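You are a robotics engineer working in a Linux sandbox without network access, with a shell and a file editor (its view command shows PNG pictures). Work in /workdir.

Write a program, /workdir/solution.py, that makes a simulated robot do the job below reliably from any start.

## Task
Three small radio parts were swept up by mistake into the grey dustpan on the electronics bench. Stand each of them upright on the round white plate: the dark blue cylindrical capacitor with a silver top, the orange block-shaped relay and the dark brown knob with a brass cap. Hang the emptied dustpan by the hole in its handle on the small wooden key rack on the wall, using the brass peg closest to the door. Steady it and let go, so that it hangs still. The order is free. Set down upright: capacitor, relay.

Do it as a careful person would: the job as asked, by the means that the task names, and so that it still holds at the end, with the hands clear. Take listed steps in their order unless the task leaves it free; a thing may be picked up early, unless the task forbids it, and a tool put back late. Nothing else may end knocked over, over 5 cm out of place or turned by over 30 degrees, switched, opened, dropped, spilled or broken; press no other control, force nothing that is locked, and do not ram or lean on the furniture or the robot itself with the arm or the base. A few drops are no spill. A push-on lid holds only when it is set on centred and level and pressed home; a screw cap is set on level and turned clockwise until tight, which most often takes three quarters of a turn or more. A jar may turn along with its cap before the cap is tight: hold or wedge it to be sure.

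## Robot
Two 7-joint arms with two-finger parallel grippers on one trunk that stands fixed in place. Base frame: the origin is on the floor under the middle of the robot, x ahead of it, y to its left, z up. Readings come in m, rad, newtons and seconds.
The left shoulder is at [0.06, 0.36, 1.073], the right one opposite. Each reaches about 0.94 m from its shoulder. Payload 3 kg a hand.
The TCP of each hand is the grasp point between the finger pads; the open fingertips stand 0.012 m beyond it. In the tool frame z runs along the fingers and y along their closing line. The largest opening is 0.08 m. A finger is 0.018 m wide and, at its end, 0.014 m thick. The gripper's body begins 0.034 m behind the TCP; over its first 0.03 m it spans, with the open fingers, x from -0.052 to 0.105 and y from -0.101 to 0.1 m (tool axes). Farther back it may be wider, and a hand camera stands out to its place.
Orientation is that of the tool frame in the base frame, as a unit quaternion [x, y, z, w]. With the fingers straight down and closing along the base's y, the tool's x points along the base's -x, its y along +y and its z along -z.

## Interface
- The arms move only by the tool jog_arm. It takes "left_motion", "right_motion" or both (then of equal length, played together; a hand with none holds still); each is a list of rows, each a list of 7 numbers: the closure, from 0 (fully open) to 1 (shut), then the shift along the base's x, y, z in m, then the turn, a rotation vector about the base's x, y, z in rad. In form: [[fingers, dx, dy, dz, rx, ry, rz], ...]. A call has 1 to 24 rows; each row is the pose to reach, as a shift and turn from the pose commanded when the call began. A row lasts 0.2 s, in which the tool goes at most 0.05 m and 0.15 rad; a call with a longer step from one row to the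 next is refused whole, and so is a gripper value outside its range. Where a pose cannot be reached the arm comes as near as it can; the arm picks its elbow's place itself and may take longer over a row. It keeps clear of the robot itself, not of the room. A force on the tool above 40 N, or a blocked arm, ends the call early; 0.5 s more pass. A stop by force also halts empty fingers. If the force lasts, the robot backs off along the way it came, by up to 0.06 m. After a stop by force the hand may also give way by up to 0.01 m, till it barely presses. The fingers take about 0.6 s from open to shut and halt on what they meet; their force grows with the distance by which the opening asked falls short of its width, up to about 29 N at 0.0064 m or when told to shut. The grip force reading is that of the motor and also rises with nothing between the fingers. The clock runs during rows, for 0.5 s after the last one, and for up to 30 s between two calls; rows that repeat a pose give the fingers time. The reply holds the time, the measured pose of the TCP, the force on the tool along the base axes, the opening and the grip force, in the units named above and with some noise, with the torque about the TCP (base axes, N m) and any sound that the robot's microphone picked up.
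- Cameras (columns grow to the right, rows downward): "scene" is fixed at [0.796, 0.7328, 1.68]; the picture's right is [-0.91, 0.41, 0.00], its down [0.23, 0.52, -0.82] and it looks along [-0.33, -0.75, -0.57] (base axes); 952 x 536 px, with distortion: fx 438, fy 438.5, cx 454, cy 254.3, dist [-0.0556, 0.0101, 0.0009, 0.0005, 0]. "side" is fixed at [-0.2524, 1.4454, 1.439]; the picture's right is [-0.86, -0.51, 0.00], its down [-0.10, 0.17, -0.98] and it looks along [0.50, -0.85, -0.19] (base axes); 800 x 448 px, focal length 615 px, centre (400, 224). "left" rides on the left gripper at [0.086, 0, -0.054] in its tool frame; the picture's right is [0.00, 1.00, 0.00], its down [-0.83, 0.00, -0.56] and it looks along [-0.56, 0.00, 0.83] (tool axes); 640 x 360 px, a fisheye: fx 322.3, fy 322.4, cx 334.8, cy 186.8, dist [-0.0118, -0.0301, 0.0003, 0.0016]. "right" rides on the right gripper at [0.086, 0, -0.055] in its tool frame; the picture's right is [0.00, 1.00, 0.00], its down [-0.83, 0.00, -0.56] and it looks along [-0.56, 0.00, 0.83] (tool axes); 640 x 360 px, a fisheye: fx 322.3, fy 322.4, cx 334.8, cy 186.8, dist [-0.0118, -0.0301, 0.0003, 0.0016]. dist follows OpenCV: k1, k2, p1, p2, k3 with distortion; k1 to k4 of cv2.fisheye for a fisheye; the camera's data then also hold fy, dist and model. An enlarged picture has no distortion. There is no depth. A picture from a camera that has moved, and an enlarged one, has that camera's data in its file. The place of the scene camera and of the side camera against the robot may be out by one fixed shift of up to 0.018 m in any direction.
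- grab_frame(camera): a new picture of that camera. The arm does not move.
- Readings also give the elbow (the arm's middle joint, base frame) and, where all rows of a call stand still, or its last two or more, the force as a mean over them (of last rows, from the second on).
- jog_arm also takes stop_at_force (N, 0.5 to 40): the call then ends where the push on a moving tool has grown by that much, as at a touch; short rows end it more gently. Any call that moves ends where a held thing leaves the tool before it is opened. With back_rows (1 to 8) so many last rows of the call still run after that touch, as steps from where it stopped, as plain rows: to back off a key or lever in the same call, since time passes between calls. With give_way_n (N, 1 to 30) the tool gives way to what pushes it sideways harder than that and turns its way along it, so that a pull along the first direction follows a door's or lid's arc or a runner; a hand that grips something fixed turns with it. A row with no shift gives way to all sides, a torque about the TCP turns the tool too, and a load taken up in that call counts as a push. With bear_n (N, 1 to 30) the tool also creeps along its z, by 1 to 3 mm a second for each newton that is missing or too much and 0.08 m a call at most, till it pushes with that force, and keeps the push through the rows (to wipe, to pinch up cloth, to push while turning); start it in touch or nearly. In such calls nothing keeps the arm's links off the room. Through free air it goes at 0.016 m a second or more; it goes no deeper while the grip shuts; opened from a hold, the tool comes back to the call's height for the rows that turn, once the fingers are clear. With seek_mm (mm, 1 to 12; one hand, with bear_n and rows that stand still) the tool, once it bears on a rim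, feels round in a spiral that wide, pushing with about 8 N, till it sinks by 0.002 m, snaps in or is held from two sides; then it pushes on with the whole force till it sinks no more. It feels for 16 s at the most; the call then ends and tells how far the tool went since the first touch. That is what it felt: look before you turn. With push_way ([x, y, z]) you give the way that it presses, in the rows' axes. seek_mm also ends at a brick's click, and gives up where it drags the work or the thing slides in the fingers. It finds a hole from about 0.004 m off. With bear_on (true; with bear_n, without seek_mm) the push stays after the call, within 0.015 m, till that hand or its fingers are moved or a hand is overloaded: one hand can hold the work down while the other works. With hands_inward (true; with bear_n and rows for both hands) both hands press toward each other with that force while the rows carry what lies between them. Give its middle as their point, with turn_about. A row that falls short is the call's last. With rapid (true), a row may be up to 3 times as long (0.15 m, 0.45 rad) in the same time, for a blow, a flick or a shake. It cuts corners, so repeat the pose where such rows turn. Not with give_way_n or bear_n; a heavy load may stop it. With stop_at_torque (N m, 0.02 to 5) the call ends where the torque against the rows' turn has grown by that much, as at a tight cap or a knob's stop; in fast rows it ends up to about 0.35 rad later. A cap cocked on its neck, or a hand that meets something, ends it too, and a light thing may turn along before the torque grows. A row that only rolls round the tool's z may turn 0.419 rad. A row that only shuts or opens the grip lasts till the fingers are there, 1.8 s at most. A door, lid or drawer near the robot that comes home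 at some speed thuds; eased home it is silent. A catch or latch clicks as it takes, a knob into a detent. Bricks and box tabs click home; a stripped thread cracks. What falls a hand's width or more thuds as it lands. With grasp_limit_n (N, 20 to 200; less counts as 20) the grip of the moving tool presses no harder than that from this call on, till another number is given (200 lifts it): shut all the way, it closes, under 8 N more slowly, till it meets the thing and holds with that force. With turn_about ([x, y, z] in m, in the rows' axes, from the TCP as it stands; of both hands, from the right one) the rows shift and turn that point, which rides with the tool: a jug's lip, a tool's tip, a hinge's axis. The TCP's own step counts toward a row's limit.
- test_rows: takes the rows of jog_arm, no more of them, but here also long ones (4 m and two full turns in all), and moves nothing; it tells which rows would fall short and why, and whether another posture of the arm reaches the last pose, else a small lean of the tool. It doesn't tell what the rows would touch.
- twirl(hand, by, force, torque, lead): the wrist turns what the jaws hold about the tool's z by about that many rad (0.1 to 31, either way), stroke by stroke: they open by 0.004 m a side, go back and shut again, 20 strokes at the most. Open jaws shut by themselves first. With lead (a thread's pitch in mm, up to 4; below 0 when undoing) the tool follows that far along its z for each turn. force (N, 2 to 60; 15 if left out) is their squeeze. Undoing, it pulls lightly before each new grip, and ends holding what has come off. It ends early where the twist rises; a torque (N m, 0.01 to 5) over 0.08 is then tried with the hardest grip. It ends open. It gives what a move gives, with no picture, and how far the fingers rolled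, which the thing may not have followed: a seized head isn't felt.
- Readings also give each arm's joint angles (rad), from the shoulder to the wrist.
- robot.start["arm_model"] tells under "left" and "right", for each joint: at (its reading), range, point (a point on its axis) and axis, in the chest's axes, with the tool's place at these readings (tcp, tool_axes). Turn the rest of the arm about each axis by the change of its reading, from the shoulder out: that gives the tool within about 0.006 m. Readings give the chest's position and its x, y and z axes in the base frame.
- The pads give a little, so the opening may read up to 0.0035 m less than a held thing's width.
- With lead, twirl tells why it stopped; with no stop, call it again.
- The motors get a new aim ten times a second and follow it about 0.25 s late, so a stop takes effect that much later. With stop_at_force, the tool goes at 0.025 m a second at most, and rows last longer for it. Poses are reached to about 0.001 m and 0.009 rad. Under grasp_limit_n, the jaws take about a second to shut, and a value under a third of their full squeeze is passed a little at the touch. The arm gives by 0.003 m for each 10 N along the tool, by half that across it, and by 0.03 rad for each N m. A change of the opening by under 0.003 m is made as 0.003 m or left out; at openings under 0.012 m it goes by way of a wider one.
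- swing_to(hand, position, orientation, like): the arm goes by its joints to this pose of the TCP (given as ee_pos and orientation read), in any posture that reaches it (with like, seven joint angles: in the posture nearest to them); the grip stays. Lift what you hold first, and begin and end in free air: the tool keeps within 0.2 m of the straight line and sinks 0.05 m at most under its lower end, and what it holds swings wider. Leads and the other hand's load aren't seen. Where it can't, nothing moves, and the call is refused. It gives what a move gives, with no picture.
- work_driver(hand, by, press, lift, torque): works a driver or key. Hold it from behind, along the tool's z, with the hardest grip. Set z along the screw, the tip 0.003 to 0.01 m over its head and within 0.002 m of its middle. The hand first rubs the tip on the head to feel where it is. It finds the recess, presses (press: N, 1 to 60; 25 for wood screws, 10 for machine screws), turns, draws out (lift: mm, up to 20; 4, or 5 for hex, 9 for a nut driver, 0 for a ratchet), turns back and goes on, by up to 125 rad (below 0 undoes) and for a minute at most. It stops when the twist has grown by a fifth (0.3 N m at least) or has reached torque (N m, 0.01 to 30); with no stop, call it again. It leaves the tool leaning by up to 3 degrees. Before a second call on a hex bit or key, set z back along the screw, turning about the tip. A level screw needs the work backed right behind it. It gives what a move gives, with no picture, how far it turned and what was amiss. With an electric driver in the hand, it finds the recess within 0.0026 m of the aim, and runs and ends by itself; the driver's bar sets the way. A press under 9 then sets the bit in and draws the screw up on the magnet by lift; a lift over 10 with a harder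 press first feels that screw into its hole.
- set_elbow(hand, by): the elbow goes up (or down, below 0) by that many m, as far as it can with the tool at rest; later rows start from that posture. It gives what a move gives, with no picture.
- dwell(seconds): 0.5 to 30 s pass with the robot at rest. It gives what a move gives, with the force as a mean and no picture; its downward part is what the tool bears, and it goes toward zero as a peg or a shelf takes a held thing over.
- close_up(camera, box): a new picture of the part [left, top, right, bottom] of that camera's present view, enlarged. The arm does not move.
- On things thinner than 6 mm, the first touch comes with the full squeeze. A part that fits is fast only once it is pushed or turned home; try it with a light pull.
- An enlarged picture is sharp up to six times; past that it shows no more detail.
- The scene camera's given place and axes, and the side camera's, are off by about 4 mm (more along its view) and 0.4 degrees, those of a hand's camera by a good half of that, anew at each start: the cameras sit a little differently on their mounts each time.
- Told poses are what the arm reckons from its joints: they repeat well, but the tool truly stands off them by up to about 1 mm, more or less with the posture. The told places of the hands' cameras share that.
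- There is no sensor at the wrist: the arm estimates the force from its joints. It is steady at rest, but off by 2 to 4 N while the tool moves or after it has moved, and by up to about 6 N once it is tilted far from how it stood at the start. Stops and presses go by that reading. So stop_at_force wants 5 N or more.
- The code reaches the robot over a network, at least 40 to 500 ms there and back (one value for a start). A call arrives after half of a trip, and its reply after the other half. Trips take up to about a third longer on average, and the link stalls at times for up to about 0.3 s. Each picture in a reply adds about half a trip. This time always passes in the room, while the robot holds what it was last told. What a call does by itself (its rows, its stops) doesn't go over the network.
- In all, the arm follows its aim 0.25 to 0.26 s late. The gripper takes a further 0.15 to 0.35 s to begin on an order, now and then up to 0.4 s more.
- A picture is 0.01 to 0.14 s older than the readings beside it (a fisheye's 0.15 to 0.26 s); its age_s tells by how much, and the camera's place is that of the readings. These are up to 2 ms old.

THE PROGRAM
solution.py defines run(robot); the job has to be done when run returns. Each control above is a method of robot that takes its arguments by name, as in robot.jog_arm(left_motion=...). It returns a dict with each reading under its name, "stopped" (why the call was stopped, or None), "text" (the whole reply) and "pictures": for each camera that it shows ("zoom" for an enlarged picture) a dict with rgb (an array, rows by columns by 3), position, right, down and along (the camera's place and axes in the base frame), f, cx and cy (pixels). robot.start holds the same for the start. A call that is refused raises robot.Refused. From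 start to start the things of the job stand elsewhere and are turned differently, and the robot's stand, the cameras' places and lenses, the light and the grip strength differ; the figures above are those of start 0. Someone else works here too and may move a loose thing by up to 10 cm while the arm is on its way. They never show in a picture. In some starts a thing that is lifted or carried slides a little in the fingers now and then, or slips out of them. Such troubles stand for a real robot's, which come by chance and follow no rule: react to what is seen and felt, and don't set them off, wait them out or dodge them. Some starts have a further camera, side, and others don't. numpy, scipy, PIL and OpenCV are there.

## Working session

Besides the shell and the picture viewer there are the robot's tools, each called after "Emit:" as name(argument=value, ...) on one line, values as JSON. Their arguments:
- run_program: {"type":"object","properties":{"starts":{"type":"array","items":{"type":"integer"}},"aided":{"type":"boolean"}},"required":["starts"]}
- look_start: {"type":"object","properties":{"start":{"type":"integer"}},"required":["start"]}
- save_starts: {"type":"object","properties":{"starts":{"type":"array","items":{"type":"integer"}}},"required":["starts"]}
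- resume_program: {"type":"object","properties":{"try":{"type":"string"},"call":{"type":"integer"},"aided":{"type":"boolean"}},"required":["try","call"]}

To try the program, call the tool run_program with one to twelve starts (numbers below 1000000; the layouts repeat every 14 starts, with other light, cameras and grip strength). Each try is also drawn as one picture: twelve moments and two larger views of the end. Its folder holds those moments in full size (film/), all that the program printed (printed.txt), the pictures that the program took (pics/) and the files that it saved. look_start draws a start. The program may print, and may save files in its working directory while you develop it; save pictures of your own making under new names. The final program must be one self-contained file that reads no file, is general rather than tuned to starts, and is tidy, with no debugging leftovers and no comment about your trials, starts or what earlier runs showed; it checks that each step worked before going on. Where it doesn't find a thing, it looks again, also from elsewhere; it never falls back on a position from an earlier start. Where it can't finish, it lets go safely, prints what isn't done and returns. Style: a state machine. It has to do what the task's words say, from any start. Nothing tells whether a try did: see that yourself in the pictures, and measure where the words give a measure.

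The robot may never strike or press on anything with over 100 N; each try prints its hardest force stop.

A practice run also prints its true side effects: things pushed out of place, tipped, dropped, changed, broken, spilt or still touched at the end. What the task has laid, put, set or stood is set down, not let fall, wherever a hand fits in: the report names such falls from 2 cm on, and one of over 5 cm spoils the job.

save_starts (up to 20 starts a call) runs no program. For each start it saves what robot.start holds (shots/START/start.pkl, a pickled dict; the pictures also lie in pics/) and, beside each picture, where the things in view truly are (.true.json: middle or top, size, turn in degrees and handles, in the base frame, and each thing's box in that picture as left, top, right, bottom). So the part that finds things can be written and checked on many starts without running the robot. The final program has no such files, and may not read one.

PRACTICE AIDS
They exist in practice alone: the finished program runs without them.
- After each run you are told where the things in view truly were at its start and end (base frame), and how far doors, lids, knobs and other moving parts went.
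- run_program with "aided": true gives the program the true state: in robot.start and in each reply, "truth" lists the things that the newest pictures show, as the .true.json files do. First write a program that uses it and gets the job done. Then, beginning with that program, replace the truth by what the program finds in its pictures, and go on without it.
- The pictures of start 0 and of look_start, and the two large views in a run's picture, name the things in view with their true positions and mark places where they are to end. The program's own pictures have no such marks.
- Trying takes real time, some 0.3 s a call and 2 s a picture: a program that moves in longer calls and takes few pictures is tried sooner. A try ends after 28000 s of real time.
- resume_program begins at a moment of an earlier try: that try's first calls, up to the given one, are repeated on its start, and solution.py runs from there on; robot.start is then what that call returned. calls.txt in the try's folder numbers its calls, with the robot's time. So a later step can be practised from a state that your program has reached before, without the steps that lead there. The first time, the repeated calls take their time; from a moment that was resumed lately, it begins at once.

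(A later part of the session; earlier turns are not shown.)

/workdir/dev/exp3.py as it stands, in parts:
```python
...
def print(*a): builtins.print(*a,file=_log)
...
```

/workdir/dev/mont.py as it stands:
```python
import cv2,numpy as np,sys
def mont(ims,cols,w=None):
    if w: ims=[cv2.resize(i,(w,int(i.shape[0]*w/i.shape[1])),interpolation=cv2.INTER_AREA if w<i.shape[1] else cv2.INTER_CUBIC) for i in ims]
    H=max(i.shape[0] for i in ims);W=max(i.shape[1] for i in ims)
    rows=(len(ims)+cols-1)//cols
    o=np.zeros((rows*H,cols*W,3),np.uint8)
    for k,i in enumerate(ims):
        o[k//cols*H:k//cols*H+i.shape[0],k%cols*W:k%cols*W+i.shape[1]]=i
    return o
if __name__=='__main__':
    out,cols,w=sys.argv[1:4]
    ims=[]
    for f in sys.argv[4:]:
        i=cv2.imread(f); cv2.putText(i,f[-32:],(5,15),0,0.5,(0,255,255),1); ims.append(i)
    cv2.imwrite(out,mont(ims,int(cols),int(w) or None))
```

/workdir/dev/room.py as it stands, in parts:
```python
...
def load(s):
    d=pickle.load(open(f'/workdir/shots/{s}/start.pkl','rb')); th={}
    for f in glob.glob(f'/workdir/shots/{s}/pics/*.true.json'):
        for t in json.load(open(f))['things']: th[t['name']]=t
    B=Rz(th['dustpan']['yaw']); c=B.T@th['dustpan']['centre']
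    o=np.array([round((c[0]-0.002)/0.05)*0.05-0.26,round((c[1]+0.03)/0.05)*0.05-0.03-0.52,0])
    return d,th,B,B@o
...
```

```bash
cd /workdir; ls . src dev runs view; cat src/10_geom.py src/20_shapes.py src/30_arm.py src/40_rig.py
```

```text
.:
dev
pics
runs
shots
solution.py
src
start0
view

dev:
col.py
exp1.py
exp2.py
exp3.py
head.py
lib0.py
mont.py
proto.py
reach.py
room.py
show.py
tri.py

runs:
002_start0
003_start0
004_start0
005_start0
006_start1
006_start10
006_start12
006_start13
006_start2
006_start3
006_start4
006_start5
006_start6
006_start7
006_start8
006_start9
007_start0
008_start5
009_start1
009_start11
009_start12
009_start15
009_start19
009_start2

src:
10_geom.py
20_shapes.py
30_arm.py
40_rig.py

view:
a.png
b.png
lefts.png
scenes.png
"""Stand three radio parts from the dustpan on the plate, then hang the dustpan on the key rack.

The job is a state machine (class Job). Every place comes from the hand cameras; the constants
below are only the shapes of the things and of the furniture.
"""
from collections import namedtuple

import cv2
import numpy as np
from scipy.ndimage import gaussian_filter1d
from scipy.optimize import least_squares, minimize
from scipy.spatial.transform import Rotation

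HANDS = ("left", "right")
X, Y, Z = np.eye(3)


# ---------------------------------------------------------------- geometry

def unit(v):
    return v / np.linalg.norm(v, axis=-1, keepdims=True)


def turn(axis, degrees):
    return cv2.Rodrigues(unit(np.asarray(axis, float)) * np.radians(degrees))[0]


def rotvec(matrix):
    return Rotation.from_matrix(matrix).as_rotvec()


def heading(v):
    return np.degrees(np.arctan2(v[1], v[0]))


class Pose:
    """A place p and an orientation R. Calling it carries local points into the outer frame."""

    def __init__(self, p=(0, 0, 0), R=np.eye(3)):
        self.p, self.R = np.array(p, float), np.array(R, float)

    def __call__(self, points):
        return np.asarray(points, float) @ self.R.T + self.p

    def __mul__(self, other):
        return Pose(self(other.p), self.R @ other.R)

    def inverse(self):
        return Pose(-self.p @ self.R, self.R.T)

    def local(self, points):
        return (np.asarray(points, float) - self.p) @ self.R

    def shifted(self, shift):
        return Pose(self.p + shift, self.R)

    def at_height(self, z):
        return Pose((self.p[0], self.p[1], z), self.R)

    def step_to(self, other):
        """The shift and the rotation vector that lead to the other pose."""
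        return np.r_[other.p - self.p, rotvec(other.R @ self.R.T)]

    def stepped(self, step):
        return Pose(self.p + step[:3], cv2.Rodrigues(np.array(step[3:], float))[0] @ self.R)


def line(start, goal, shift, angle):
    """Poses from just after start up to goal, at most shift (m) and angle (rad) apart."""
    step = start.step_to(goal)
    count = int(max(np.linalg.norm(step[:3]) / shift, np.linalg.norm(step[3:]) / angle)) + 1
    return [start.stepped(step * i / count) for i in range(1, count + 1)]


def circle(radius, z=0.0, count=24):
    angles = np.arange(count) * 2 * np.pi / count
    return np.c_[radius * np.cos(angles), radius * np.sin(angles), np.full(count, z)]


def lattice(*axes):
    return np.stack(np.meshgrid(*axes, indexing="ij"), -1).reshape(-1, len(axes))


def fingers_down(yaw, lean=0.0):
    """Tool orientation with the camera looking toward yaw; a lean makes it look more steeply."""
    return turn(Z, yaw) @ turn(Y, 180 + lean)


# ---------------------------------------------------------------- shapes (m)

BENCH_Z = 0.86
# The furniture as boxes in the bench frame: its origin is on the floor under the bench top's
# free corner, x runs along the front edge and y points away from the wall.
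WALL_Y = -0.71
FURNITURE = np.array([
    ((0, WALL_Y, 0), (2, 0, BENCH_Z)),                     # bench
    ((-3, -2, 0), (3, WALL_Y, 3)),                         # wall
    ((-1.1, -2, 0), (-0.16, WALL_Y + 0.022, 2.1)),         # door and frame
    ((-0.36, -2, 0.92), (-0.30, WALL_Y + 0.08, 0.98)),     # door knob
    ((0.01, -2, 1.255), (2, WALL_Y + 0.28, 1.29)),         # shelf
    ((0.01, -2, 0), (0.035, WALL_Y + 0.115, 1.29)),        # shelf's leg
    ((0.55, -2, 1.29), (2, WALL_Y + 0.26, 1.6)),           # books
    ((0.24, -2, 0), (1.0, WALL_Y + 0.365, 1.01)),          # instruments with their controls
    ((0.28, -2, 0), (1.0, WALL_Y + 0.33, 1.1)),            # fan and oscilloscope top
])
RACK_REGION = np.array([-0.08, WALL_Y, 1.33])              # the wall between shelf and door

# ---------------------------------------------------------------- arm model

# Balls (x, y, z, radius) round the gripper and its camera, in the tool frame.
HAND_BALLS = np.array(
    [(0, y, z, 0.031) for y in (-0.075, -0.04, 0, 0.04, 0.075) for z in (-0.064, -0.085)]
    + [(0.092, 0, -0.066, 0.032), (0.055, 0, -0.09, 0.02), (0, 0, -0.125, 0.05),
       (0.045, 0, -0.125, 0.04), (0, 0, -0.18, 0.052), (0, 0, -0.235, 0.052)])


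class Arm:
    """Kinematics of one arm in the base frame."""

    def __init__(self, model, chest):
        self.home = np.array(model["at"])
        self.low, self.high = np.array(model["range"]).T
        self.points = chest(model["point"])
        self.axes = unit(np.array(model["axis"]) @ chest.R.T)
        self.cross = np.array([np.cross(np.eye(3), axis) for axis in self.axes])
        axes = Rotation.from_matrix(np.array(model["tool_axes"]).T).as_matrix()
        self.tool = chest * Pose(model["tcp"], axes)

    def forward(self, q):
        """The tool's pose, and a point on each joint's axis with that axis."""
        by = (q - self.home)[:, None, None]
        turns = np.eye(3) + np.sin(by) * self.cross + (1 - np.cos(by)) * self.cross @ self.cross
        R, shift = np.eye(3), np.zeros(3)
        points, axes = np.empty((7, 3)), np.empty((7, 3))
        for i in range(7):
            points[i], axes[i] = R @ self.points[i] + shift, R @ self.axes[i]
            R = R @ turns[i]
            shift = points[i] - R @ self.points[i]
        return Pose(shift, R) * self.tool, points, axes

    def solve(self, goal, q, rounds=12):
        """The joint angles near q that reach the goal, or None."""
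        for _ in range(rounds):
            tool, points, axes = self.forward(q)
            error = tool.step_to(goal)
            if np.abs(error).max() < 5e-4:
                return q
            jacobian = np.vstack([np.cross(axes, tool.p - points).T, axes.T])
            step = jacobian.T @ np.linalg.solve(jacobian @ jacobian.T + 1e-4 * np.eye(6), error)
            q = np.clip(q + step / max(1, np.abs(step).max() / 0.4), self.low + 0.03, self.high - 0.03)
        return None

    def follow(self, q, poses):
        """The postures along straight lines through the poses, or None if one is out of reach."""
        postures, here = [], self.forward(q)[0]
        for goal in poses:
            for pose in line(here, goal, 0.04, 0.15):
                q = self.solve(pose, q)
                if q is None:
                    return None
                postures.append(q)
            here = goal
        return postures

    def slack(self, q):
        """How far (rad) the posture is from a joint's end or from a stretched elbow."""
        return min((q - self.low).min(), (self.high - q).min(), q[3] - 0.55)

    def balls(self, q):
        """Balls (x, y, z, radius) that cover the arm and its hand."""
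        tool, points, axes = self.forward(q)
        shoulder, upper, elbow, wrist = points[[1, 2, 3, 5]]
        forearm = wrist + axes[4] * ((elbow - wrist) @ axes[4])
        centres = np.vstack([np.linspace(shoulder, upper, 4), np.linspace(forearm, wrist, 6),
                             elbow + np.outer((-0.045, 0.045), axes[3]),
                             wrist + np.outer((-0.05, 0.05), axes[5])])
        radii = [0.075] * 4 + [0.065] * 8 + [0.06] * 2
        return np.vstack([np.c_[centres, radii], np.c_[tool(HAND_BALLS[:, :3]), HAND_BALLS[:, 3]]])


# ---------------------------------------------------------------- moving

class Trouble(Exception):
    """A step didn't work; the state machine decides what follows."""


class Rig:
    """The robot's arms and hand cameras, with a check of every path against the furniture."""

    OPENING = 0.08

    def __init__(self, robot):
        self.robot, self.reading = robot, robot.start
        chest = Pose(robot.start["chest position"], np.array(robot.start["chest axes"]).T)
        self.arms = {hand: Arm(robot.start["arm_model"][hand], chest) for hand in HANDS}
        self.closure = {hand: 0.0 for hand in HANDS}
        self.load = {hand: np.zeros((0, 4)) for hand in HANDS}
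        self.bench = None
        self.random = np.random.default_rng(0)

    def pose(self, hand):
        orientation = Rotation.from_quat(self.reading[hand + "_orientation"])
        return Pose(self.reading[hand + "_ee_pos"], orientation.as_matrix())

    def joints(self, hand):
        return np.array(self.reading[hand + "_joint angles"])

    def width(self, hand):
        return self.reading[hand + "_gripper_width"]

    def force(self, hand):
        return np.array(self.reading[hand + "_wrist_force"])

    def wait(self, seconds):
        self.reading = self.robot.dwell(seconds=seconds)

    def jog(self, hand, steps, **options):
        rows = [[self.closure[hand], *map(float, step)] for step in steps]
        self.reading = self.robot.jog_arm(**{hand + "_motion": rows}, **options)
        return self.reading["stopped"]

    def fingers(self, hand, opening):
        self.closure[hand] = float(np.clip(1 - opening / self.OPENING, 0, 1))
        self.jog(hand, np.zeros((4, 6)))

    def move(self, hand, *goals, pace=1.0, **options):
        """Go through the poses on straight lines, easing in and out. Returns why it stopped."""
        path = [self.pose(hand)]
        for goal in goals:
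            path += line(path[-1], goal, 0.0045 * pace, 0.013 * pace)
        for piece in np.array_split(np.arange(1, len(path)), (len(path) - 2) // 140 + 1):
            rows = int(np.ceil(len(piece) * np.pi / 20))
            eased = (1 - np.cos(np.arange(1, rows + 1) * np.pi / rows)) / 2
            start = path[piece[0] - 1]
            steps = [start.step_to(path[piece[0] - 1 + round(e * len(piece))]) for e in eased]
            stopped = self.jog(hand, steps + steps[-1:], **options)
            if stopped:
                return stopped
        return None

    def creep(self, hand, shift, row, force):
        """Go slowly along the shift until something pushes back. Returns why it stopped."""
        rows = int(np.ceil(np.linalg.norm(shift) / row))
        for piece in np.array_split(np.arange(rows), (rows - 1) // 24 + 1):
            steps = np.outer(np.arange(1, len(piece) + 1) / rows, np.r_[shift, 0, 0, 0])
            stopped = self.jog(hand, steps, stop_at_force=force)
            if stopped:
                return stopped
        return None

    def gap(self, balls):
        """The least distance of the balls from the furniture."""
        centres = self.bench.local(balls[:, :3])[:, None]
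        outside = np.maximum(np.maximum(FURNITURE[:, 0] - centres, centres - FURNITURE[:, 1]), 0)
        return (np.linalg.norm(outside, axis=2) - balls[:, 3:]).min()

    def clearance(self, hand, q):
        """The least distance of an arm and its load from the furniture and the other arm."""
        other = HANDS[hand == "left"]
        balls, load = self.arms[hand].balls(q), self.load[hand]
        balls = np.vstack([balls, np.c_[self.arms[hand].forward(q)[0](load[:, :3]), load[:, 3]]])
        theirs = self.arms[other].balls(self.joints(other))
        apart = np.linalg.norm(balls[:, None, :3] - theirs[:, :3], axis=2) - balls[:, 3:] - theirs[:, 3]
        return min(self.gap(balls), apart.min() - 0.02)

    def rate(self, hand, poses, q=None):
        """How much room (m) a path leaves, counting the joints' room too; below 0 it won't do."""
        arm = self.arms[hand]
        postures = arm.follow(self.joints(hand) if q is None else q, poses)
        if postures is None:
            return -1.0
        return min(min(self.clearance(hand, q), 0.25 * (arm.slack(q) - 0.03)) for q in postures)

    def route(self, hand, goal, then=(), room=0.03, tries=60):
        """The best way found to the goal, from which the further poses can be reached."""
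        start = self.pose(hand)
        step = start.step_to(goal)
        best, best_score = None, -np.inf
        for attempt in range(tries):
            path = [goal]
            if attempt:
                spread = 0.05 + 0.12 * attempt / tries
                via = np.r_[step[:3] * self.random.uniform(0.2, 0.8) + self.random.normal(0, spread, 3),
                            step[3:] * self.random.uniform(0.1, 0.9)]
                path = [start.stepped(via), goal]
            rating = self.rate(hand, path)
            if rating > best_score:
                best, best_score = path, rating
            if best_score >= room:
                break
        print('route',hand,attempt,round(best_score,3))
        return best if best_score > 0.003 else None

    def travel(self, hand, goal, pace=1.0, **options):
        path = self.route(hand, goal, **options)
        if path is None:
            raise Trouble(f"the {hand} hand has no free way")
        stopped = self.move(hand, *path, pace=pace)
        if stopped:
            raise Trouble(f"the {hand} hand was stopped: {stopped}")
```

```bash
cd /workdir; cat dev/lib0.py dev/room.py dev/show.py dev/head.py dev/proto.py; cat dev/exp3.py
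```

```text
import numpy as np, pickle, time, cv2
from scipy.spatial.transform import Rotation as Rot
class View:
    def __init__(s,p):
        s.rgb=np.asarray(p['rgb']) if 'rgb' in p else None; s.o=np.array(p['position'],float)
        R=np.array([p['right'],p['down'],p['along']],float).T
        u,_,v=np.linalg.svd(R); s.R=u@v
        s.f=np.array([p['f'],p.get('fy',p['f'])]); s.c=np.array([p['cx'],p['cy']])
        s.model=p.get('model'); s.k=np.array(p.get('dist',[0]*5),float)
    def project(s,P):
        P=np.asarray(P,float); q=(P-s.o)@s.R
        if s.model=='fisheye':
            r=np.hypot(q[...,0],q[...,1])+1e-12; t=np.arctan2(r,q[...,2]); t2=np.minimum(t,1.4)**2;k=s.k
            d=t*(1+t2*(k[0]+t2*(k[1]+t2*(k[2]+t2*k[3]))))
            xy=q[...,:2]*(d/r)[...,None]
        else:
            xy=q[...,:2]/np.maximum(q[...,2:],1e-6)
            if s.model=='radial':
                x,y=xy[...,0],xy[...,1];r2=x*x+y*y;k=s.k
                g=1+r2*(k[0]+r2*(k[1]+r2*k[4]))
                xy=np.stack([x*g+2*k[2]*x*y+k[3]*(r2+2*x*x),y*g+k[2]*(r2+2*y*y)+2*k[3]*x*y],-1)
        return xy*s.f+s.c
    def ray(s,px):
        px=np.asarray(px,float); sh=px.shape[:-1]; K=np.array([[s.f[0],0,s.c[0]],[0,s.f[1],s.c[1]],[0,0,1]])
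        p=px.reshape(-1,1,2)
        xy=cv2.fisheye.undistortPoints(p,K,s.k) if s.model=='fisheye' else cv2.undistortPoints(p,K,s.k)
        d=np.c_[xy.reshape(-1,2),np.ones(len(p))]; d/=np.linalg.norm(d,axis=1)[:,None]
        return (d@s.R.T).reshape(*sh,3)
    def on_z(s,px,z):
        d=s.ray(px); return s.o+d*((z-s.o[2])/d[...,2])[...,None]
def Rz(a): return Rot.from_euler('z',a,degrees=True).as_matrix()
def Ry(a): return Rot.from_euler('y',a,degrees=True).as_matrix()
def Rx(a): return Rot.from_euler('x',a,degrees=True).as_matrix()
DOWN=np.diag([-1.,1,-1])
CAM=np.array([0.086,0,-0.055]); AL=np.array([-0.5634,0,0.8262])
class Bot:
    def __init__(s,robot):
        s.r=robot; s.st=robot.start; s.out={}; s.g={'left':0,'right':0}
        s.cmd={h:s.pose(h) for h in s.g}
    def pose(s,h): return np.array(s.st[h+'_ee_pos']),Rot.from_quat(s.st[h+'_orientation']).as_matrix()
    def swing(s,h,p,R,**k):
        s.st=s.r.swing_to(hand=h,position=[float(x) for x in p],orientation=Rot.from_matrix(R).as_quat().tolist(),**k); s.cmd[h]=(np.array(p,float),R)
    def move(s,h,p=None,R=None,g=None,v=0.04,w=0.13,hold=0,**k):
        p0,R0=s.cmd[h]; p=p0 if p is None else np.array(p,float); R=R0 if R is None else R
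        if g is not None: s.g[h]=g
        rv=Rot.from_matrix(R@R0.T).as_rotvec(); n=max(1,int(np.ceil(max(np.linalg.norm(p-p0)/v,np.linalg.norm(rv)/w))))
        c=-(-n//20); n=-(-n//c)
        for _ in range(c):
            rows=[[s.g[h],*((p-p0)*i/n/c),*(rv*i/n/c)] for i in range(1,n+1)]; rows+=[rows[-1]]*hold
            s.st=s.r.jog_arm(**{h+'_motion':np.array(rows).tolist()},**k)
            if s.st['stopped']: print('STOP',s.st['stopped']); s.cmd[h]=s.pose(h); return s.st
        s.cmd[h]=(p,R); return s.st
    def rep(s,h,t=''):
        p,R=s.pose(h); print(t,s.st['time_s'],'err',np.round((p-s.cmd[h][0])*1e3,1),np.round(Rot.from_matrix(R@s.cmd[h][1].T).as_rotvec(),3),'F',s.st[h+'_wrist_force'],s.st[h+'_ft_torque'],'w',s.st[h+'_gripper_width'],s.st[h+'_grasp_force'],s.st[h+'_joint angles'])
    def grab(s,h,n):
        p=s.r.grab_frame(camera=h)['pictures'][h]; p['tool']=s.pose(h) if h in s.g else None; s.out[n]=p; return p
    def zoom(s,h,n,P,half):
        p=dict(s.r.start['pictures'][h]) if h in s.r.start['pictures'] else dict(s.grab(h,'tmp'))
        if h in s.g:
            t,R=s.pose(h); p.update(position=t+R@CAM,right=R[:,1],along=R@AL,down=np.cross(R@AL,R[:,1]))
        c=View(p).project(P); H,W=p['rgb'].shape[:2]; c=np.clip(c,half,[W-half,H-half])
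        z=s.r.close_up(camera=h,box=[int(c[0]-half),int(c[1]-half),int(c[0]+half),int(c[1]+half)])['pictures']['zoom']
        z['tool']=s.pose(h) if h in s.g else None; s.out[n]=z; return z
    def save(s): pickle.dump(s.out,open('out.pkl','wb'))
import sys,json,glob; sys.path.insert(0,'/workdir/dev')
from lib0 import *
from mont import mont
np.set_printoptions(precision=3,suppress=True)
def load(s):
    d=pickle.load(open(f'/workdir/shots/{s}/start.pkl','rb')); th={}
    for f in glob.glob(f'/workdir/shots/{s}/pics/*.true.json'):
        for t in json.load(open(f))['things']: th[t['name']]=t
    B=Rz(th['dustpan']['yaw']); c=B.T@th['dustpan']['centre']
    o=np.array([round((c[0]-0.002)/0.05)*0.05-0.26,round((c[1]+0.03)/0.05)*0.05-0.03-0.52,0])
    return d,th,B,B@o
def rview(s,c):
    d,th,B,o=load(s); v=View(d['pictures'][c]); v.o=B.T@(v.o-o); v.R=B.T@v.R; return v
def tri(name,*obs):
    A=np.zeros((3,3));b=np.zeros(3)
    for s,c,px in obs:
        v=rview(s,c); r=v.ray(np.array(px,float)); M=np.eye(3)-np.outer(r,r); A+=M; b+=M@v.o
    P=np.linalg.solve(A,b); print(name,P,[np.round(rview(s,c).project(P)-px,0).tolist() for s,c,px in obs])
def box(im,v,lo,hi,col,k=1):
    for a in range(3):
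        for i in (0,1):
            for j in (0,1):
                P=np.zeros((30,3)); P[:,a]=np.linspace(lo[a],hi[a],30); P[:,(a+1)%3]=(lo,hi)[i][(a+1)%3]; P[:,(a+2)%3]=(lo,hi)[j][(a+2)%3]
                ok=((P-v.o)@v.R)[:,2]>0.3*np.linalg.norm(P-v.o,axis=1)
                if ok.sum()>1: cv2.polylines(im,[np.int32((v.project(P[ok])+.5)*k*8)],False,col,1,cv2.LINE_AA,3)
if __name__=='__main__':
    k=952/640
    tri('shelf corner',(0,'scene',(389,186)),(5,'right',(976-640,1010-720)),(1,'scene',(316*k,104*k)),(6,'scene',((1611-1280)*k,(488-360)*k)))
    tri('bench corner',(4,'left',(1025-640,436-360)),(2,'right',(502,391-360)),(5,'left',(364,729-720)),(0,'scene',(582,392)))
    tri('supply top front corner',(0,'scene',(379,392)),(0,'side',(313,251)),(6,'scene',((1515-1280)*k,(510-360)*k)))
    tri('knob',(0,'right',(168,146)),(0,'left',(66,131)),(0,'scene',(384,233)),(1,'scene',(400*k,273*k)))
    boxes=[((0.11,0,0.82),(1.2,0.70,0.86)),((0.11,0,1.255),(1.2,0.26,1.28)),((0.125,0,0.86),(0.15,0.12,1.255)),((0.34,0.15,0.86),(0.52,0.36,1.0)),((-0.12,0,0.5),(-0.04,0.02,1.8)),((-0.03,0,1.3),(0.11,0.012,1.36))]
    ims=[]
    for s,c in [(4,'right'),(5,'right'),(4,'left'),(0,'side'),(2,'scene'),(1,'scene')]:
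        v=rview(s,c); kk=952/v.rgb.shape[1]; im=cv2.resize(v.rgb[...,::-1],None,fx=kk,fy=kk)
        for lo,hi in boxes: box(im,v,lo,hi,(0,255,0),kk)
        ims.append(im)
    cv2.imwrite('view/a.png',mont(ims,2))
import pickle,sys,cv2,numpy as np
sys.path.insert(0,'/workdir/dev')
from mont import mont
d=pickle.load(open(sys.argv[1]+'/out.pkl','rb'))
cols,w=int(sys.argv[2]),int(sys.argv[3])
ims=[]
for n in sys.argv[4:] or d:
    i=np.ascontiguousarray(d[n]['rgb'][...,::-1]); cv2.putText(i,n,(5,20),0,0.7,(0,255,255),2); ims.append(i)
cv2.imwrite('/workdir/view/a.png',mont(ims,cols,w))
import builtins
_log=open('log.txt','w',buffering=1)
def print(*a): builtins.print(*a,file=_log)
import pickle
CAM=np.array([0.086,0,-0.055]); AL=np.array([-0.5634,0,0.8262])
def run(robot):
    np.set_printoptions(precision=4,suppress=True,linewidth=200)
    out={}
    try: go(robot,out)
    except Trouble as e: print('TROUBLE',e)
    finally: pickle.dump(out,open('out.pkl','wb'))
def go(robot,out):
    rig=Rig(robot); T={}
    def upd(r):
        for t in r.get('truth',[]):
            o=T.get(t['name'])
            if o and 'centre' in t and np.linalg.norm(np.subtract(o['centre'],t['centre']))>0.0025: print('      moved',t['name'],t['centre'],t['yaw'],t['tilt'])
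            T[t['name']]=t
    upd(robot.start)
    def rep(h,n): upd(rig.reading); print(n,rig.reading['time_s'],rig.pose(h).p,rig.force(h),rig.width(h),rig.reading[h+'_grasp_force'],rig.reading['stopped'] or '',[l for l in rig.reading['text'].split('\n') if 'sound' in l or 'hear' in l])
    def grab(h,n):
        r=robot.grab_frame(camera=h); upd(r); p=r['pictures'][h]; p['truth']=dict(T); out[n]=p
        if h in HANDS: p['tool']=(rig.pose(h).p,rig.pose(h).R)
    def zoom(h,n,P,half):
        p=dict(robot.start['pictures'][h]); t=rig.pose(h); R=t.R
        p.update(position=t(CAM),right=R[:,1],along=R@AL,down=np.cross(R@AL,R[:,1]))
        c=np.clip(View(p).project(P),half,[640-half,360-half])
        r=robot.close_up(camera=h,box=[int(c[0]-half),int(c[1]-half),int(c[0]+half),int(c[1]+half)]); upd(r)
        p=r['pictures']['zoom']; p['truth']=dict(T); p['tool']=(t.p,t.R); out[n]=p
    yaw=T['dustpan']['yaw']; B=turn(Z,yaw)
    rig.bench=Pose(np.array(T['right key peg']['top'])*[1,1,0]+B@[0.12,0.674,0],B)
    h='left' if yaw>20 else 'right'; o=HANDS[h=='left']
    park={'left':Pose((0.3,0.5,1.42),fingers_down(20)),'right':Pose((0.3,-0.3,1.42),fingers_down(0))}
    rig.travel(o,park[o])
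    pan=Pose(np.array(T['dustpan']['centre']),B).shifted(-0.043*B[:,0]).at_height(BENCH_Z)
import builtins
_log=open('log.txt','w',buffering=1)
def print(*a): builtins.print(*a,file=_log)
import pickle
CAM=np.array([0.086,0,-0.055]); AL=np.array([-0.5634,0,0.8262])
def run(robot):
    np.set_printoptions(precision=4,suppress=True,linewidth=200)
    out={}
    try: go(robot,out)
    except Trouble as e: print('TROUBLE',e)
    finally: pickle.dump(out,open('out.pkl','wb'))
def go(robot,out):
    rig=Rig(robot); T={}
    def upd(r):
        for t in r.get('truth',[]):
            o=T.get(t['name'])
            if o and 'centre' in t and np.linalg.norm(np.subtract(o['centre'],t['centre']))>0.0025: print('      moved',t['name'],t['centre'],t['yaw'],t['tilt'])
            T[t['name']]=t
    upd(robot.start)
    def rep(h,n): upd(rig.reading); print(n,rig.reading['time_s'],rig.pose(h).p,rig.force(h),rig.width(h),rig.reading[h+'_grasp_force'],rig.reading['stopped'] or '',[l for l in rig.reading['text'].split('\n') if 'sound' in l or 'hear' in l])
    def grab(h,n):
        r=robot.grab_frame(camera=h); upd(r); p=r['pictures'][h]; p['truth']=dict(T); out[n]=p
        if h in HANDS: p['tool']=(rig.pose(h).p,rig.pose(h).R)
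    def zoom(h,n,P,half):
        p=dict(robot.start['pictures'][h]); t=rig.pose(h); R=t.R
        p.update(position=t(CAM),right=R[:,1],along=R@AL,down=np.cross(R@AL,R[:,1]))
        c=np.clip(View(p).project(P),half,[640-half,360-half])
        r=robot.close_up(camera=h,box=[int(c[0]-half),int(c[1]-half),int(c[0]+half),int(c[1]+half)]); upd(r)
        p=r['pictures']['zoom']; p['truth']=dict(T); p['tool']=(t.p,t.R); out[n]=p
    yaw=T['dustpan']['yaw']; B=turn(Z,yaw)
    rig.bench=Pose(np.array(T['right key peg']['top'])*[1,1,0]+B@[0.12,0.674,0],B)
    h='left' if yaw>20 else 'right'; o=HANDS[h=='left']
    park={'left':Pose((0.3,0.5,1.42),fingers_down(20)),'right':Pose((0.3,-0.3,1.42),fingers_down(0))}
    rig.travel(o,park[o])
    pan=Pose(np.array(T['dustpan']['centre']),B).shifted(-0.043*B[:,0]).at_height(BENCH_Z)
    R=fingers_down(yaw,15); P=pan((0.08,0,0)); rig.travel(h,Pose(P-R@(CAM+AL*0.33),R)); grab(h,'survey'); zoom(h,'surveyz',P,150)
    for n,zz,off in (('capacitor',0.881,(0.0,-0.03)),('spare knob',0.881,(0.035,0.018)),('relay',0.881,(-0.035,0.018))):
        c=np.array(T[n]['centre']); g=Pose((c[0],c[1],zz),fingers_down(yaw))
        rig.closure[h]=0.3; rig.travel(h,g.shifted(0.06*Z),room=0.02); zoom(h,n+' hover',c,90); rep(h,n)
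        c=np.array(T[n]['centre']); g=Pose((c[0],c[1],zz),fingers_down(yaw))
        rig.move(h,g.shifted(0.05*Z),g,pace=0.4); rig.fingers(h,0); rep(h,' closed')
        rig.move(h,g.shifted(0.065*Z),pace=0.5); rep(h,' lifted')
        s=Pose(np.array(T['side plate']['centre'])+B@[*off,0],g.R).at_height(zz+0.065)
        rig.travel(h,s,room=0.01); grab(h,n+' over'); rep(h,' over')
        s=Pose(np.array(T['side plate']['centre'])+B@[*off,0],g.R)
        rig.move(h,s.at_height(zz+0.015),pace=0.5)
        rig.creep(h,-0.02*Z,0.001,5); rep(h,' touch')
        rig.fingers(h,rig.width(h)+0.016); rep(h,' open'); rig.move(h,s.at_height(zz+0.065),pace=0.5); rig.fingers(h,0.08); grab(h,n+' placed')
        print('   ',T[n])
    rig.travel(h,Pose(pan((0,0,0.25)),fingers_down(yaw)),room=0.01)
    if h=='left': rig.travel(h,park[h])
    h='right'
    B2=turn(Z,T['dustpan']['yaw']); pan=Pose(np.array(T['dustpan']['centre']),B2).shifted(-0.043*B2[:,0]).at_height(BENCH_Z)
    grip=Pose((-0.046,0,0.047),fingers_down(0,12)); hole=np.array([-0.114,0,0.0545])
    tip=np.array(T['right key peg']['top'])+B@[0,0.0245,0.002]
    def hung(p,t): 
        R=B@turn(X,t)@np.c_[-Z,-X,Y]; return Pose(np.array(p)-R@hole,R)
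    ax=hung(tip,12).R[:,2]
    for k,du in enumerate((0.04,-0.06)):
        rig.travel(h,hung(tip+0.12*ax+du*B[:,0]+0.06*Z,12)*grip,room=0.02); grab(h,f'rack{k}'); zoom(h,f'rackz{k}',tip+0.04*B[:,0],150)
    rig.closure[h]=0.3
    rig.travel(h,(pan*grip).shifted(0.08*Z)); grab(h,'handle'); zoom(h,'handlez',pan((-0.06,0,0.05)),170)
    rig.move(h,pan*grip,pace=0.4); grab(h,'pre'); rig.fingers(h,0); rep(h,'pan closed'); grab(h,'held0')
    rig.move(h,(pan*grip).shifted(0.07*Z),pace=0.3); rep(h,'pan lifted'); grab(h,'held1'); print(T['dustpan'])
    pts=np.vstack([lattice(np.linspace(0.02,0.2,6),np.linspace(-0.1,0.1,6),[0.022])])
    rig.load[h]=np.c_[grip.local(pts),np.full(len(pts),0.03)]
    rig.travel(h,hung(tip+0.08*ax-0.04*B[:,0],12)*grip,pace=0.6,tries=150); rep(h,'pan front'); grab(h,'held2'); print(T['dustpan'],rig.joints(h))
    zoom(h,'peg1',tip,80)
    rig.move(h,hung(tip+0.02*ax,12)*grip,pace=0.3); rep(h,'pan near'); grab(h,'held3'); zoom(h,'peg2',tip,80)
    rig.creep(h,-0.045*ax,0.002,5); rep(h,'in'); grab(h,'held4'); zoom(h,'peg3',tip,80); grab('scene','scene'); print(T['dustpan'])
    if rig.reading['stopped']: return
    rig.creep(h,-0.002*Z,0.0005,5); rep(h,'down')
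    rig.fingers(h,0.035); rep(h,'open'); grab(h,'rel1'); print(T['dustpan'])
    rig.fingers(h,0.06)
    rig.move(h,rig.pose(h).shifted(0.1*B[:,1]),pace=0.3); grab(h,'rel2'); print(T['dustpan']); rig.wait(1);grab(h,'rel3'); print(T['dustpan'])
import builtins
_log=open('log.txt','w',buffering=1)
def print(*a): builtins.print(*a,file=_log)
import pickle
CAM=np.array([0.086,0,-0.055]); AL=np.array([-0.5634,0,0.8262])
def run(robot):
    np.set_printoptions(precision=4,suppress=True,linewidth=200)
    out={}
    try: go(robot,out)
    except Trouble as e: print('TROUBLE',e)
    finally: pickle.dump(out,open('out.pkl','wb'))
def go(robot,out):
    rig=Rig(robot); T={}
    def upd(r):
        for t in r.get('truth',[]):
            o=T.get(t['name'])
            if o and 'centre' in t and np.linalg.norm(np.subtract(o['centre'],t['centre']))>0.0025: print('      moved',t['name'],t['centre'],t['yaw'],t['tilt'])
            T[t['name']]=t
    upd(robot.start)
    def rep(h,n): upd(rig.reading); print(n,rig.reading['time_s'],rig.pose(h).p,rig.force(h),rig.width(h),rig.reading[h+'_grasp_force'],rig.reading['stopped'] or '',[l for l in rig.reading['text'].split('\n') if 'sound' in l or 'hear' in l])
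    def grab(h,n):
        r=robot.grab_frame(camera=h); upd(r); p=r['pictures'][h]; p['truth']=dict(T); out[n]=p
        if h in HANDS: p['tool']=(rig.pose(h).p,rig.pose(h).R)
    def zoom(h,n,P,half):
        p=dict(robot.start['pictures'][h]); t=rig.pose(h); R=t.R
        p.update(position=t(CAM),right=R[:,1],along=R@AL,down=np.cross(R@AL,R[:,1]))
        c=np.clip(View(p).project(P),half,[640-half,360-half])
        r=robot.close_up(camera=h,box=[int(c[0]-half),int(c[1]-half),int(c[0]+half),int(c[1]+half)]); upd(r)
        p=r['pictures']['zoom']; p['truth']=dict(T); p['tool']=(t.p,t.R); out[n]=p
    yaw=T['dustpan']['yaw']; B=turn(Z,yaw)
    rig.bench=Pose(np.array(T['right key peg']['top'])*[1,1,0]+B@[0.12,0.674,0],B)
    h='left' if yaw>20 else 'right'; o=HANDS[h=='left']
    park={'left':Pose((0.3,0.5,1.42),fingers_down(20)),'right':Pose((0.3,-0.3,1.42),fingers_down(0))}
    rig.travel(o,park[o])
    pan=Pose(np.array(T['dustpan']['centre']),B).shifted(-0.043*B[:,0]).at_height(BENCH_Z)

    rng=np.random.default_rng(int(robot.start['left_ee_pos'][0]*1e4))
    def survey(n):
        R=fingers_down(yaw,20); P=rig.bench((0.16,-0.25,BENCH_Z)); rig.move(h,Pose(rig.bench((0.1,-0.22,0.98)),fingers_down(yaw-45)),Pose(P-R@(CAM+AL*0.38),R)); grab(h,n)
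    def views(n,tag):
        c=np.array(T[n]['centre']); onp=rig.bench.local(c)[1]<-0.33
        for a in ((0,-50,-100) if onp else (0,-70,-140)):
            rig.move(h,Pose(c+0.085*Z,fingers_down(yaw+a))); zoom(h,f'{n}|{tag}|{a}',c,80)
        rig.move(h,Pose(c+0.085*Z,fingers_down(yaw-30)))
    survey('survey0')
    spots=[pan((0.09,0.06,0.003)),pan((0.185,-0.03,0.003)),pan((0.27,0.03,0)),np.array(T['side plate']['centre'])-0.004*Z,pan((0.11,-0.05,0.003))]
    order=rng.permutation(5)
    for k,n in enumerate(('relay','spare knob','capacitor')):
        rig.closure[h]=0; views(n,'up')
        c=np.array(T[n]['centre']); g=Pose((c[0],c[1],0.881),fingers_down(yaw-90*(k==2 or rng.random()<0.5),-22))
        rig.fingers(h,0.045); rig.move(h,g.shifted(0.08*Z)); rig.move(h,g,pace=0.5); rig.fingers(h,0)
        if rig.move(h,g.shifted(0.08*Z),pace=0.5) or rig.width(h)<0.005: rig.move(h,g.shifted(0.08*Z)); grab('scene','x'); rig.closure[h]=0; views(n,'ly'); continue
        s=Pose(spots[order[k]]+0.021*Z,fingers_down(yaw+(rng.uniform(-150,-130) if order[k]==3 else rng.uniform(-25,15)),42))
        if order[k]==3: rig.move(h,Pose(g.p+0.08*Z,fingers_down(yaw-120)))
        rig.move(h,s.shifted(0.08*Z)); rig.move(h,s.shifted(0.02*Z)); rig.creep(h,-0.02*Z,0.003,5); rig.fingers(h,0.05); rig.move(h,s.shifted(0.08*Z)); rig.closure[h]=0
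        rig.move(h,Pose(s.p+0.08*Z,fingers_down(yaw-60))); grab(h,'x'); views(n,'ly'); print(T[n])
    survey('survey1')
```

```bash
cd /workdir; python -c "
import pickle
for s in (1,2,11,12,15,19):
    d=pickle.load(open(f'runs/009_start{s}/out.pkl','rb')); print(s,list(d))
"; cat runs/009_start2/log.txt; cat > dev/multi.py <<'E'
import pickle,sys,cv2,numpy as np
sys.path.insert(0,'/workdir/dev')
from mont import mont
cols,w=int(sys.argv[1]),int(sys.argv[2])
ims=[];C={}
for a in sys.argv[3:]:
    r,n=a.split(':')
    if r not in C: C[r]=pickle.load(open('/workdir/runs/'+r+'/out.pkl','rb'))
    i=np.ascontiguousarray(C[r][n]['rgb'][...,::-1]); cv2.putText(i,a,(5,20),0,0.7,(0,255,255),2); ims.append(i)
cv2.imwrite('/workdir/view/a.png',mont(ims,cols,w))
E
python dev/multi.py 3 640 009_start1:survey0 009_start1:survey1 009_start2:survey1 009_start11:survey0 009_start11:survey1 009_start12:survey1 009_start15:survey0 009_start15:survey1 009_start19:survey1; nproc; free -g
```

```text
1 ['survey0', 'relay|up|0', 'relay|up|-70', 'relay|up|-140', 'x', 'relay|ly|0', 'relay|ly|-70', 'relay|ly|-140', 'spare knob|up|0', 'spare knob|up|-70', 'spare knob|up|-140', 'spare knob|ly|0', 'spare knob|ly|-70', 'spare knob|ly|-140', 'capacitor|up|0', 'capacitor|up|-70', 'capacitor|up|-140', 'capacitor|ly|0', 'capacitor|ly|-70', 'capacitor|ly|-140', 'survey1']
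2 ['survey0', 'relay|up|0', 'relay|up|-70', 'relay|up|-140', 'x', 'relay|ly|0', 'relay|ly|-50', 'relay|ly|-100', 'spare knob|up|0', 'spare knob|up|-70', 'spare knob|up|-140', 'spare knob|ly|0', 'spare knob|ly|-70', 'spare knob|ly|-140', 'capacitor|up|0', 'capacitor|up|-70', 'capacitor|up|-140', 'capacitor|ly|0', 'capacitor|ly|-70', 'capacitor|ly|-140', 'survey1']
11 ['survey0', 'relay|up|0', 'relay|up|-70', 'relay|up|-140', 'x', 'relay|ly|0', 'relay|ly|-70', 'relay|ly|-140', 'spare knob|up|0', 'spare knob|up|-70', 'spare knob|up|-140', 'spare knob|ly|0', 'spare knob|ly|-70', 'spare knob|ly|-140', 'capacitor|up|0', 'capacitor|up|-70', 'capacitor|up|-140', 'capacitor|ly|0', 'capacitor|ly|-70', 'capacitor|ly|-140', 'survey1']
12 ['survey0', 'relay|up|0', 'relay|up|-70', 'relay|up|-140', 'x', 'relay|ly|0', 'relay|ly|-70', 'relay|ly|-140', 'spare knob|up|0', 'spare knob|up|-70', 'spare knob|up|-140', 'spare knob|ly|0', 'spare knob|ly|-70', 'spare knob|ly|-140', 'capacitor|up|0', 'capacitor|up|-70', 'capacitor|up|-140', 'capacitor|ly|0', 'capacitor|ly|-70', 'capacitor|ly|-140', 'survey1']
15 ['survey0', 'relay|up|0', 'relay|up|-70', 'relay|up|-140', 'x', 'relay|ly|0', 'relay|ly|-70', 'relay|ly|-140', 'spare knob|up|0', 'spare knob|up|-70', 'spare knob|up|-140', 'spare knob|ly|0', 'spare knob|ly|-70', 'spare knob|ly|-140', 'capacitor|up|0', 'capacitor|up|-70', 'capacitor|up|-140', 'capacitor|ly|0', 'capacitor|ly|-70', 'capacitor|ly|-140', 'survey1']
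19 ['survey0', 'relay|up|0', 'relay|up|-70', 'relay|up|-140', 'x', 'relay|ly|0', 'relay|ly|-70', 'relay|ly|-140', 'spare knob|up|0', 'spare knob|up|-70', 'spare knob|up|-140', 'spare knob|ly|0', 'spare knob|ly|-70', 'spare knob|ly|-140', 'capacitor|up|0', 'capacitor|up|-70', 'capacitor|up|-140', 'capacitor|ly|0', 'capacitor|ly|-50', 'capacitor|ly|-100', 'survey1']
route right 0 0.078
      moved capacitor [0.511, 0.256, 0.876] 135.0 0
      moved relay [0.725, -0.003, 0.876] -48.0 90
      moved spare knob [0.54, 0.313, 0.872] 135.0 0
      moved dustpan [0.513, 0.257, 0.892] 45.0 0
{'name': 'relay', 'centre': [0.725, -0.003, 0.876], 'size': [0.028, 0.02, 0.022], 'yaw': -48.0, 'tilt': 90, 'foot_top_z': [0.866, 0.886]}
      moved capacitor [0.603, 0.277, 0.874] -65.0 90
      moved spare knob [0.518, 0.325, 0.872] 135.0 0
      moved dustpan [0.5, 0.255, 0.892] 46.0 0
{'name': 'capacitor', 'centre': [0.603, 0.277, 0.874], 'size': [0.019, 0.019, 0.025], 'yaw': -65.0, 'tilt': 90, 'foot_top_z': [0.864, 0.884]}
2
               total        used        free      shared  buff/cache   available
Mem:               3           0           3           0           0           3
Swap:              0           0           0
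```

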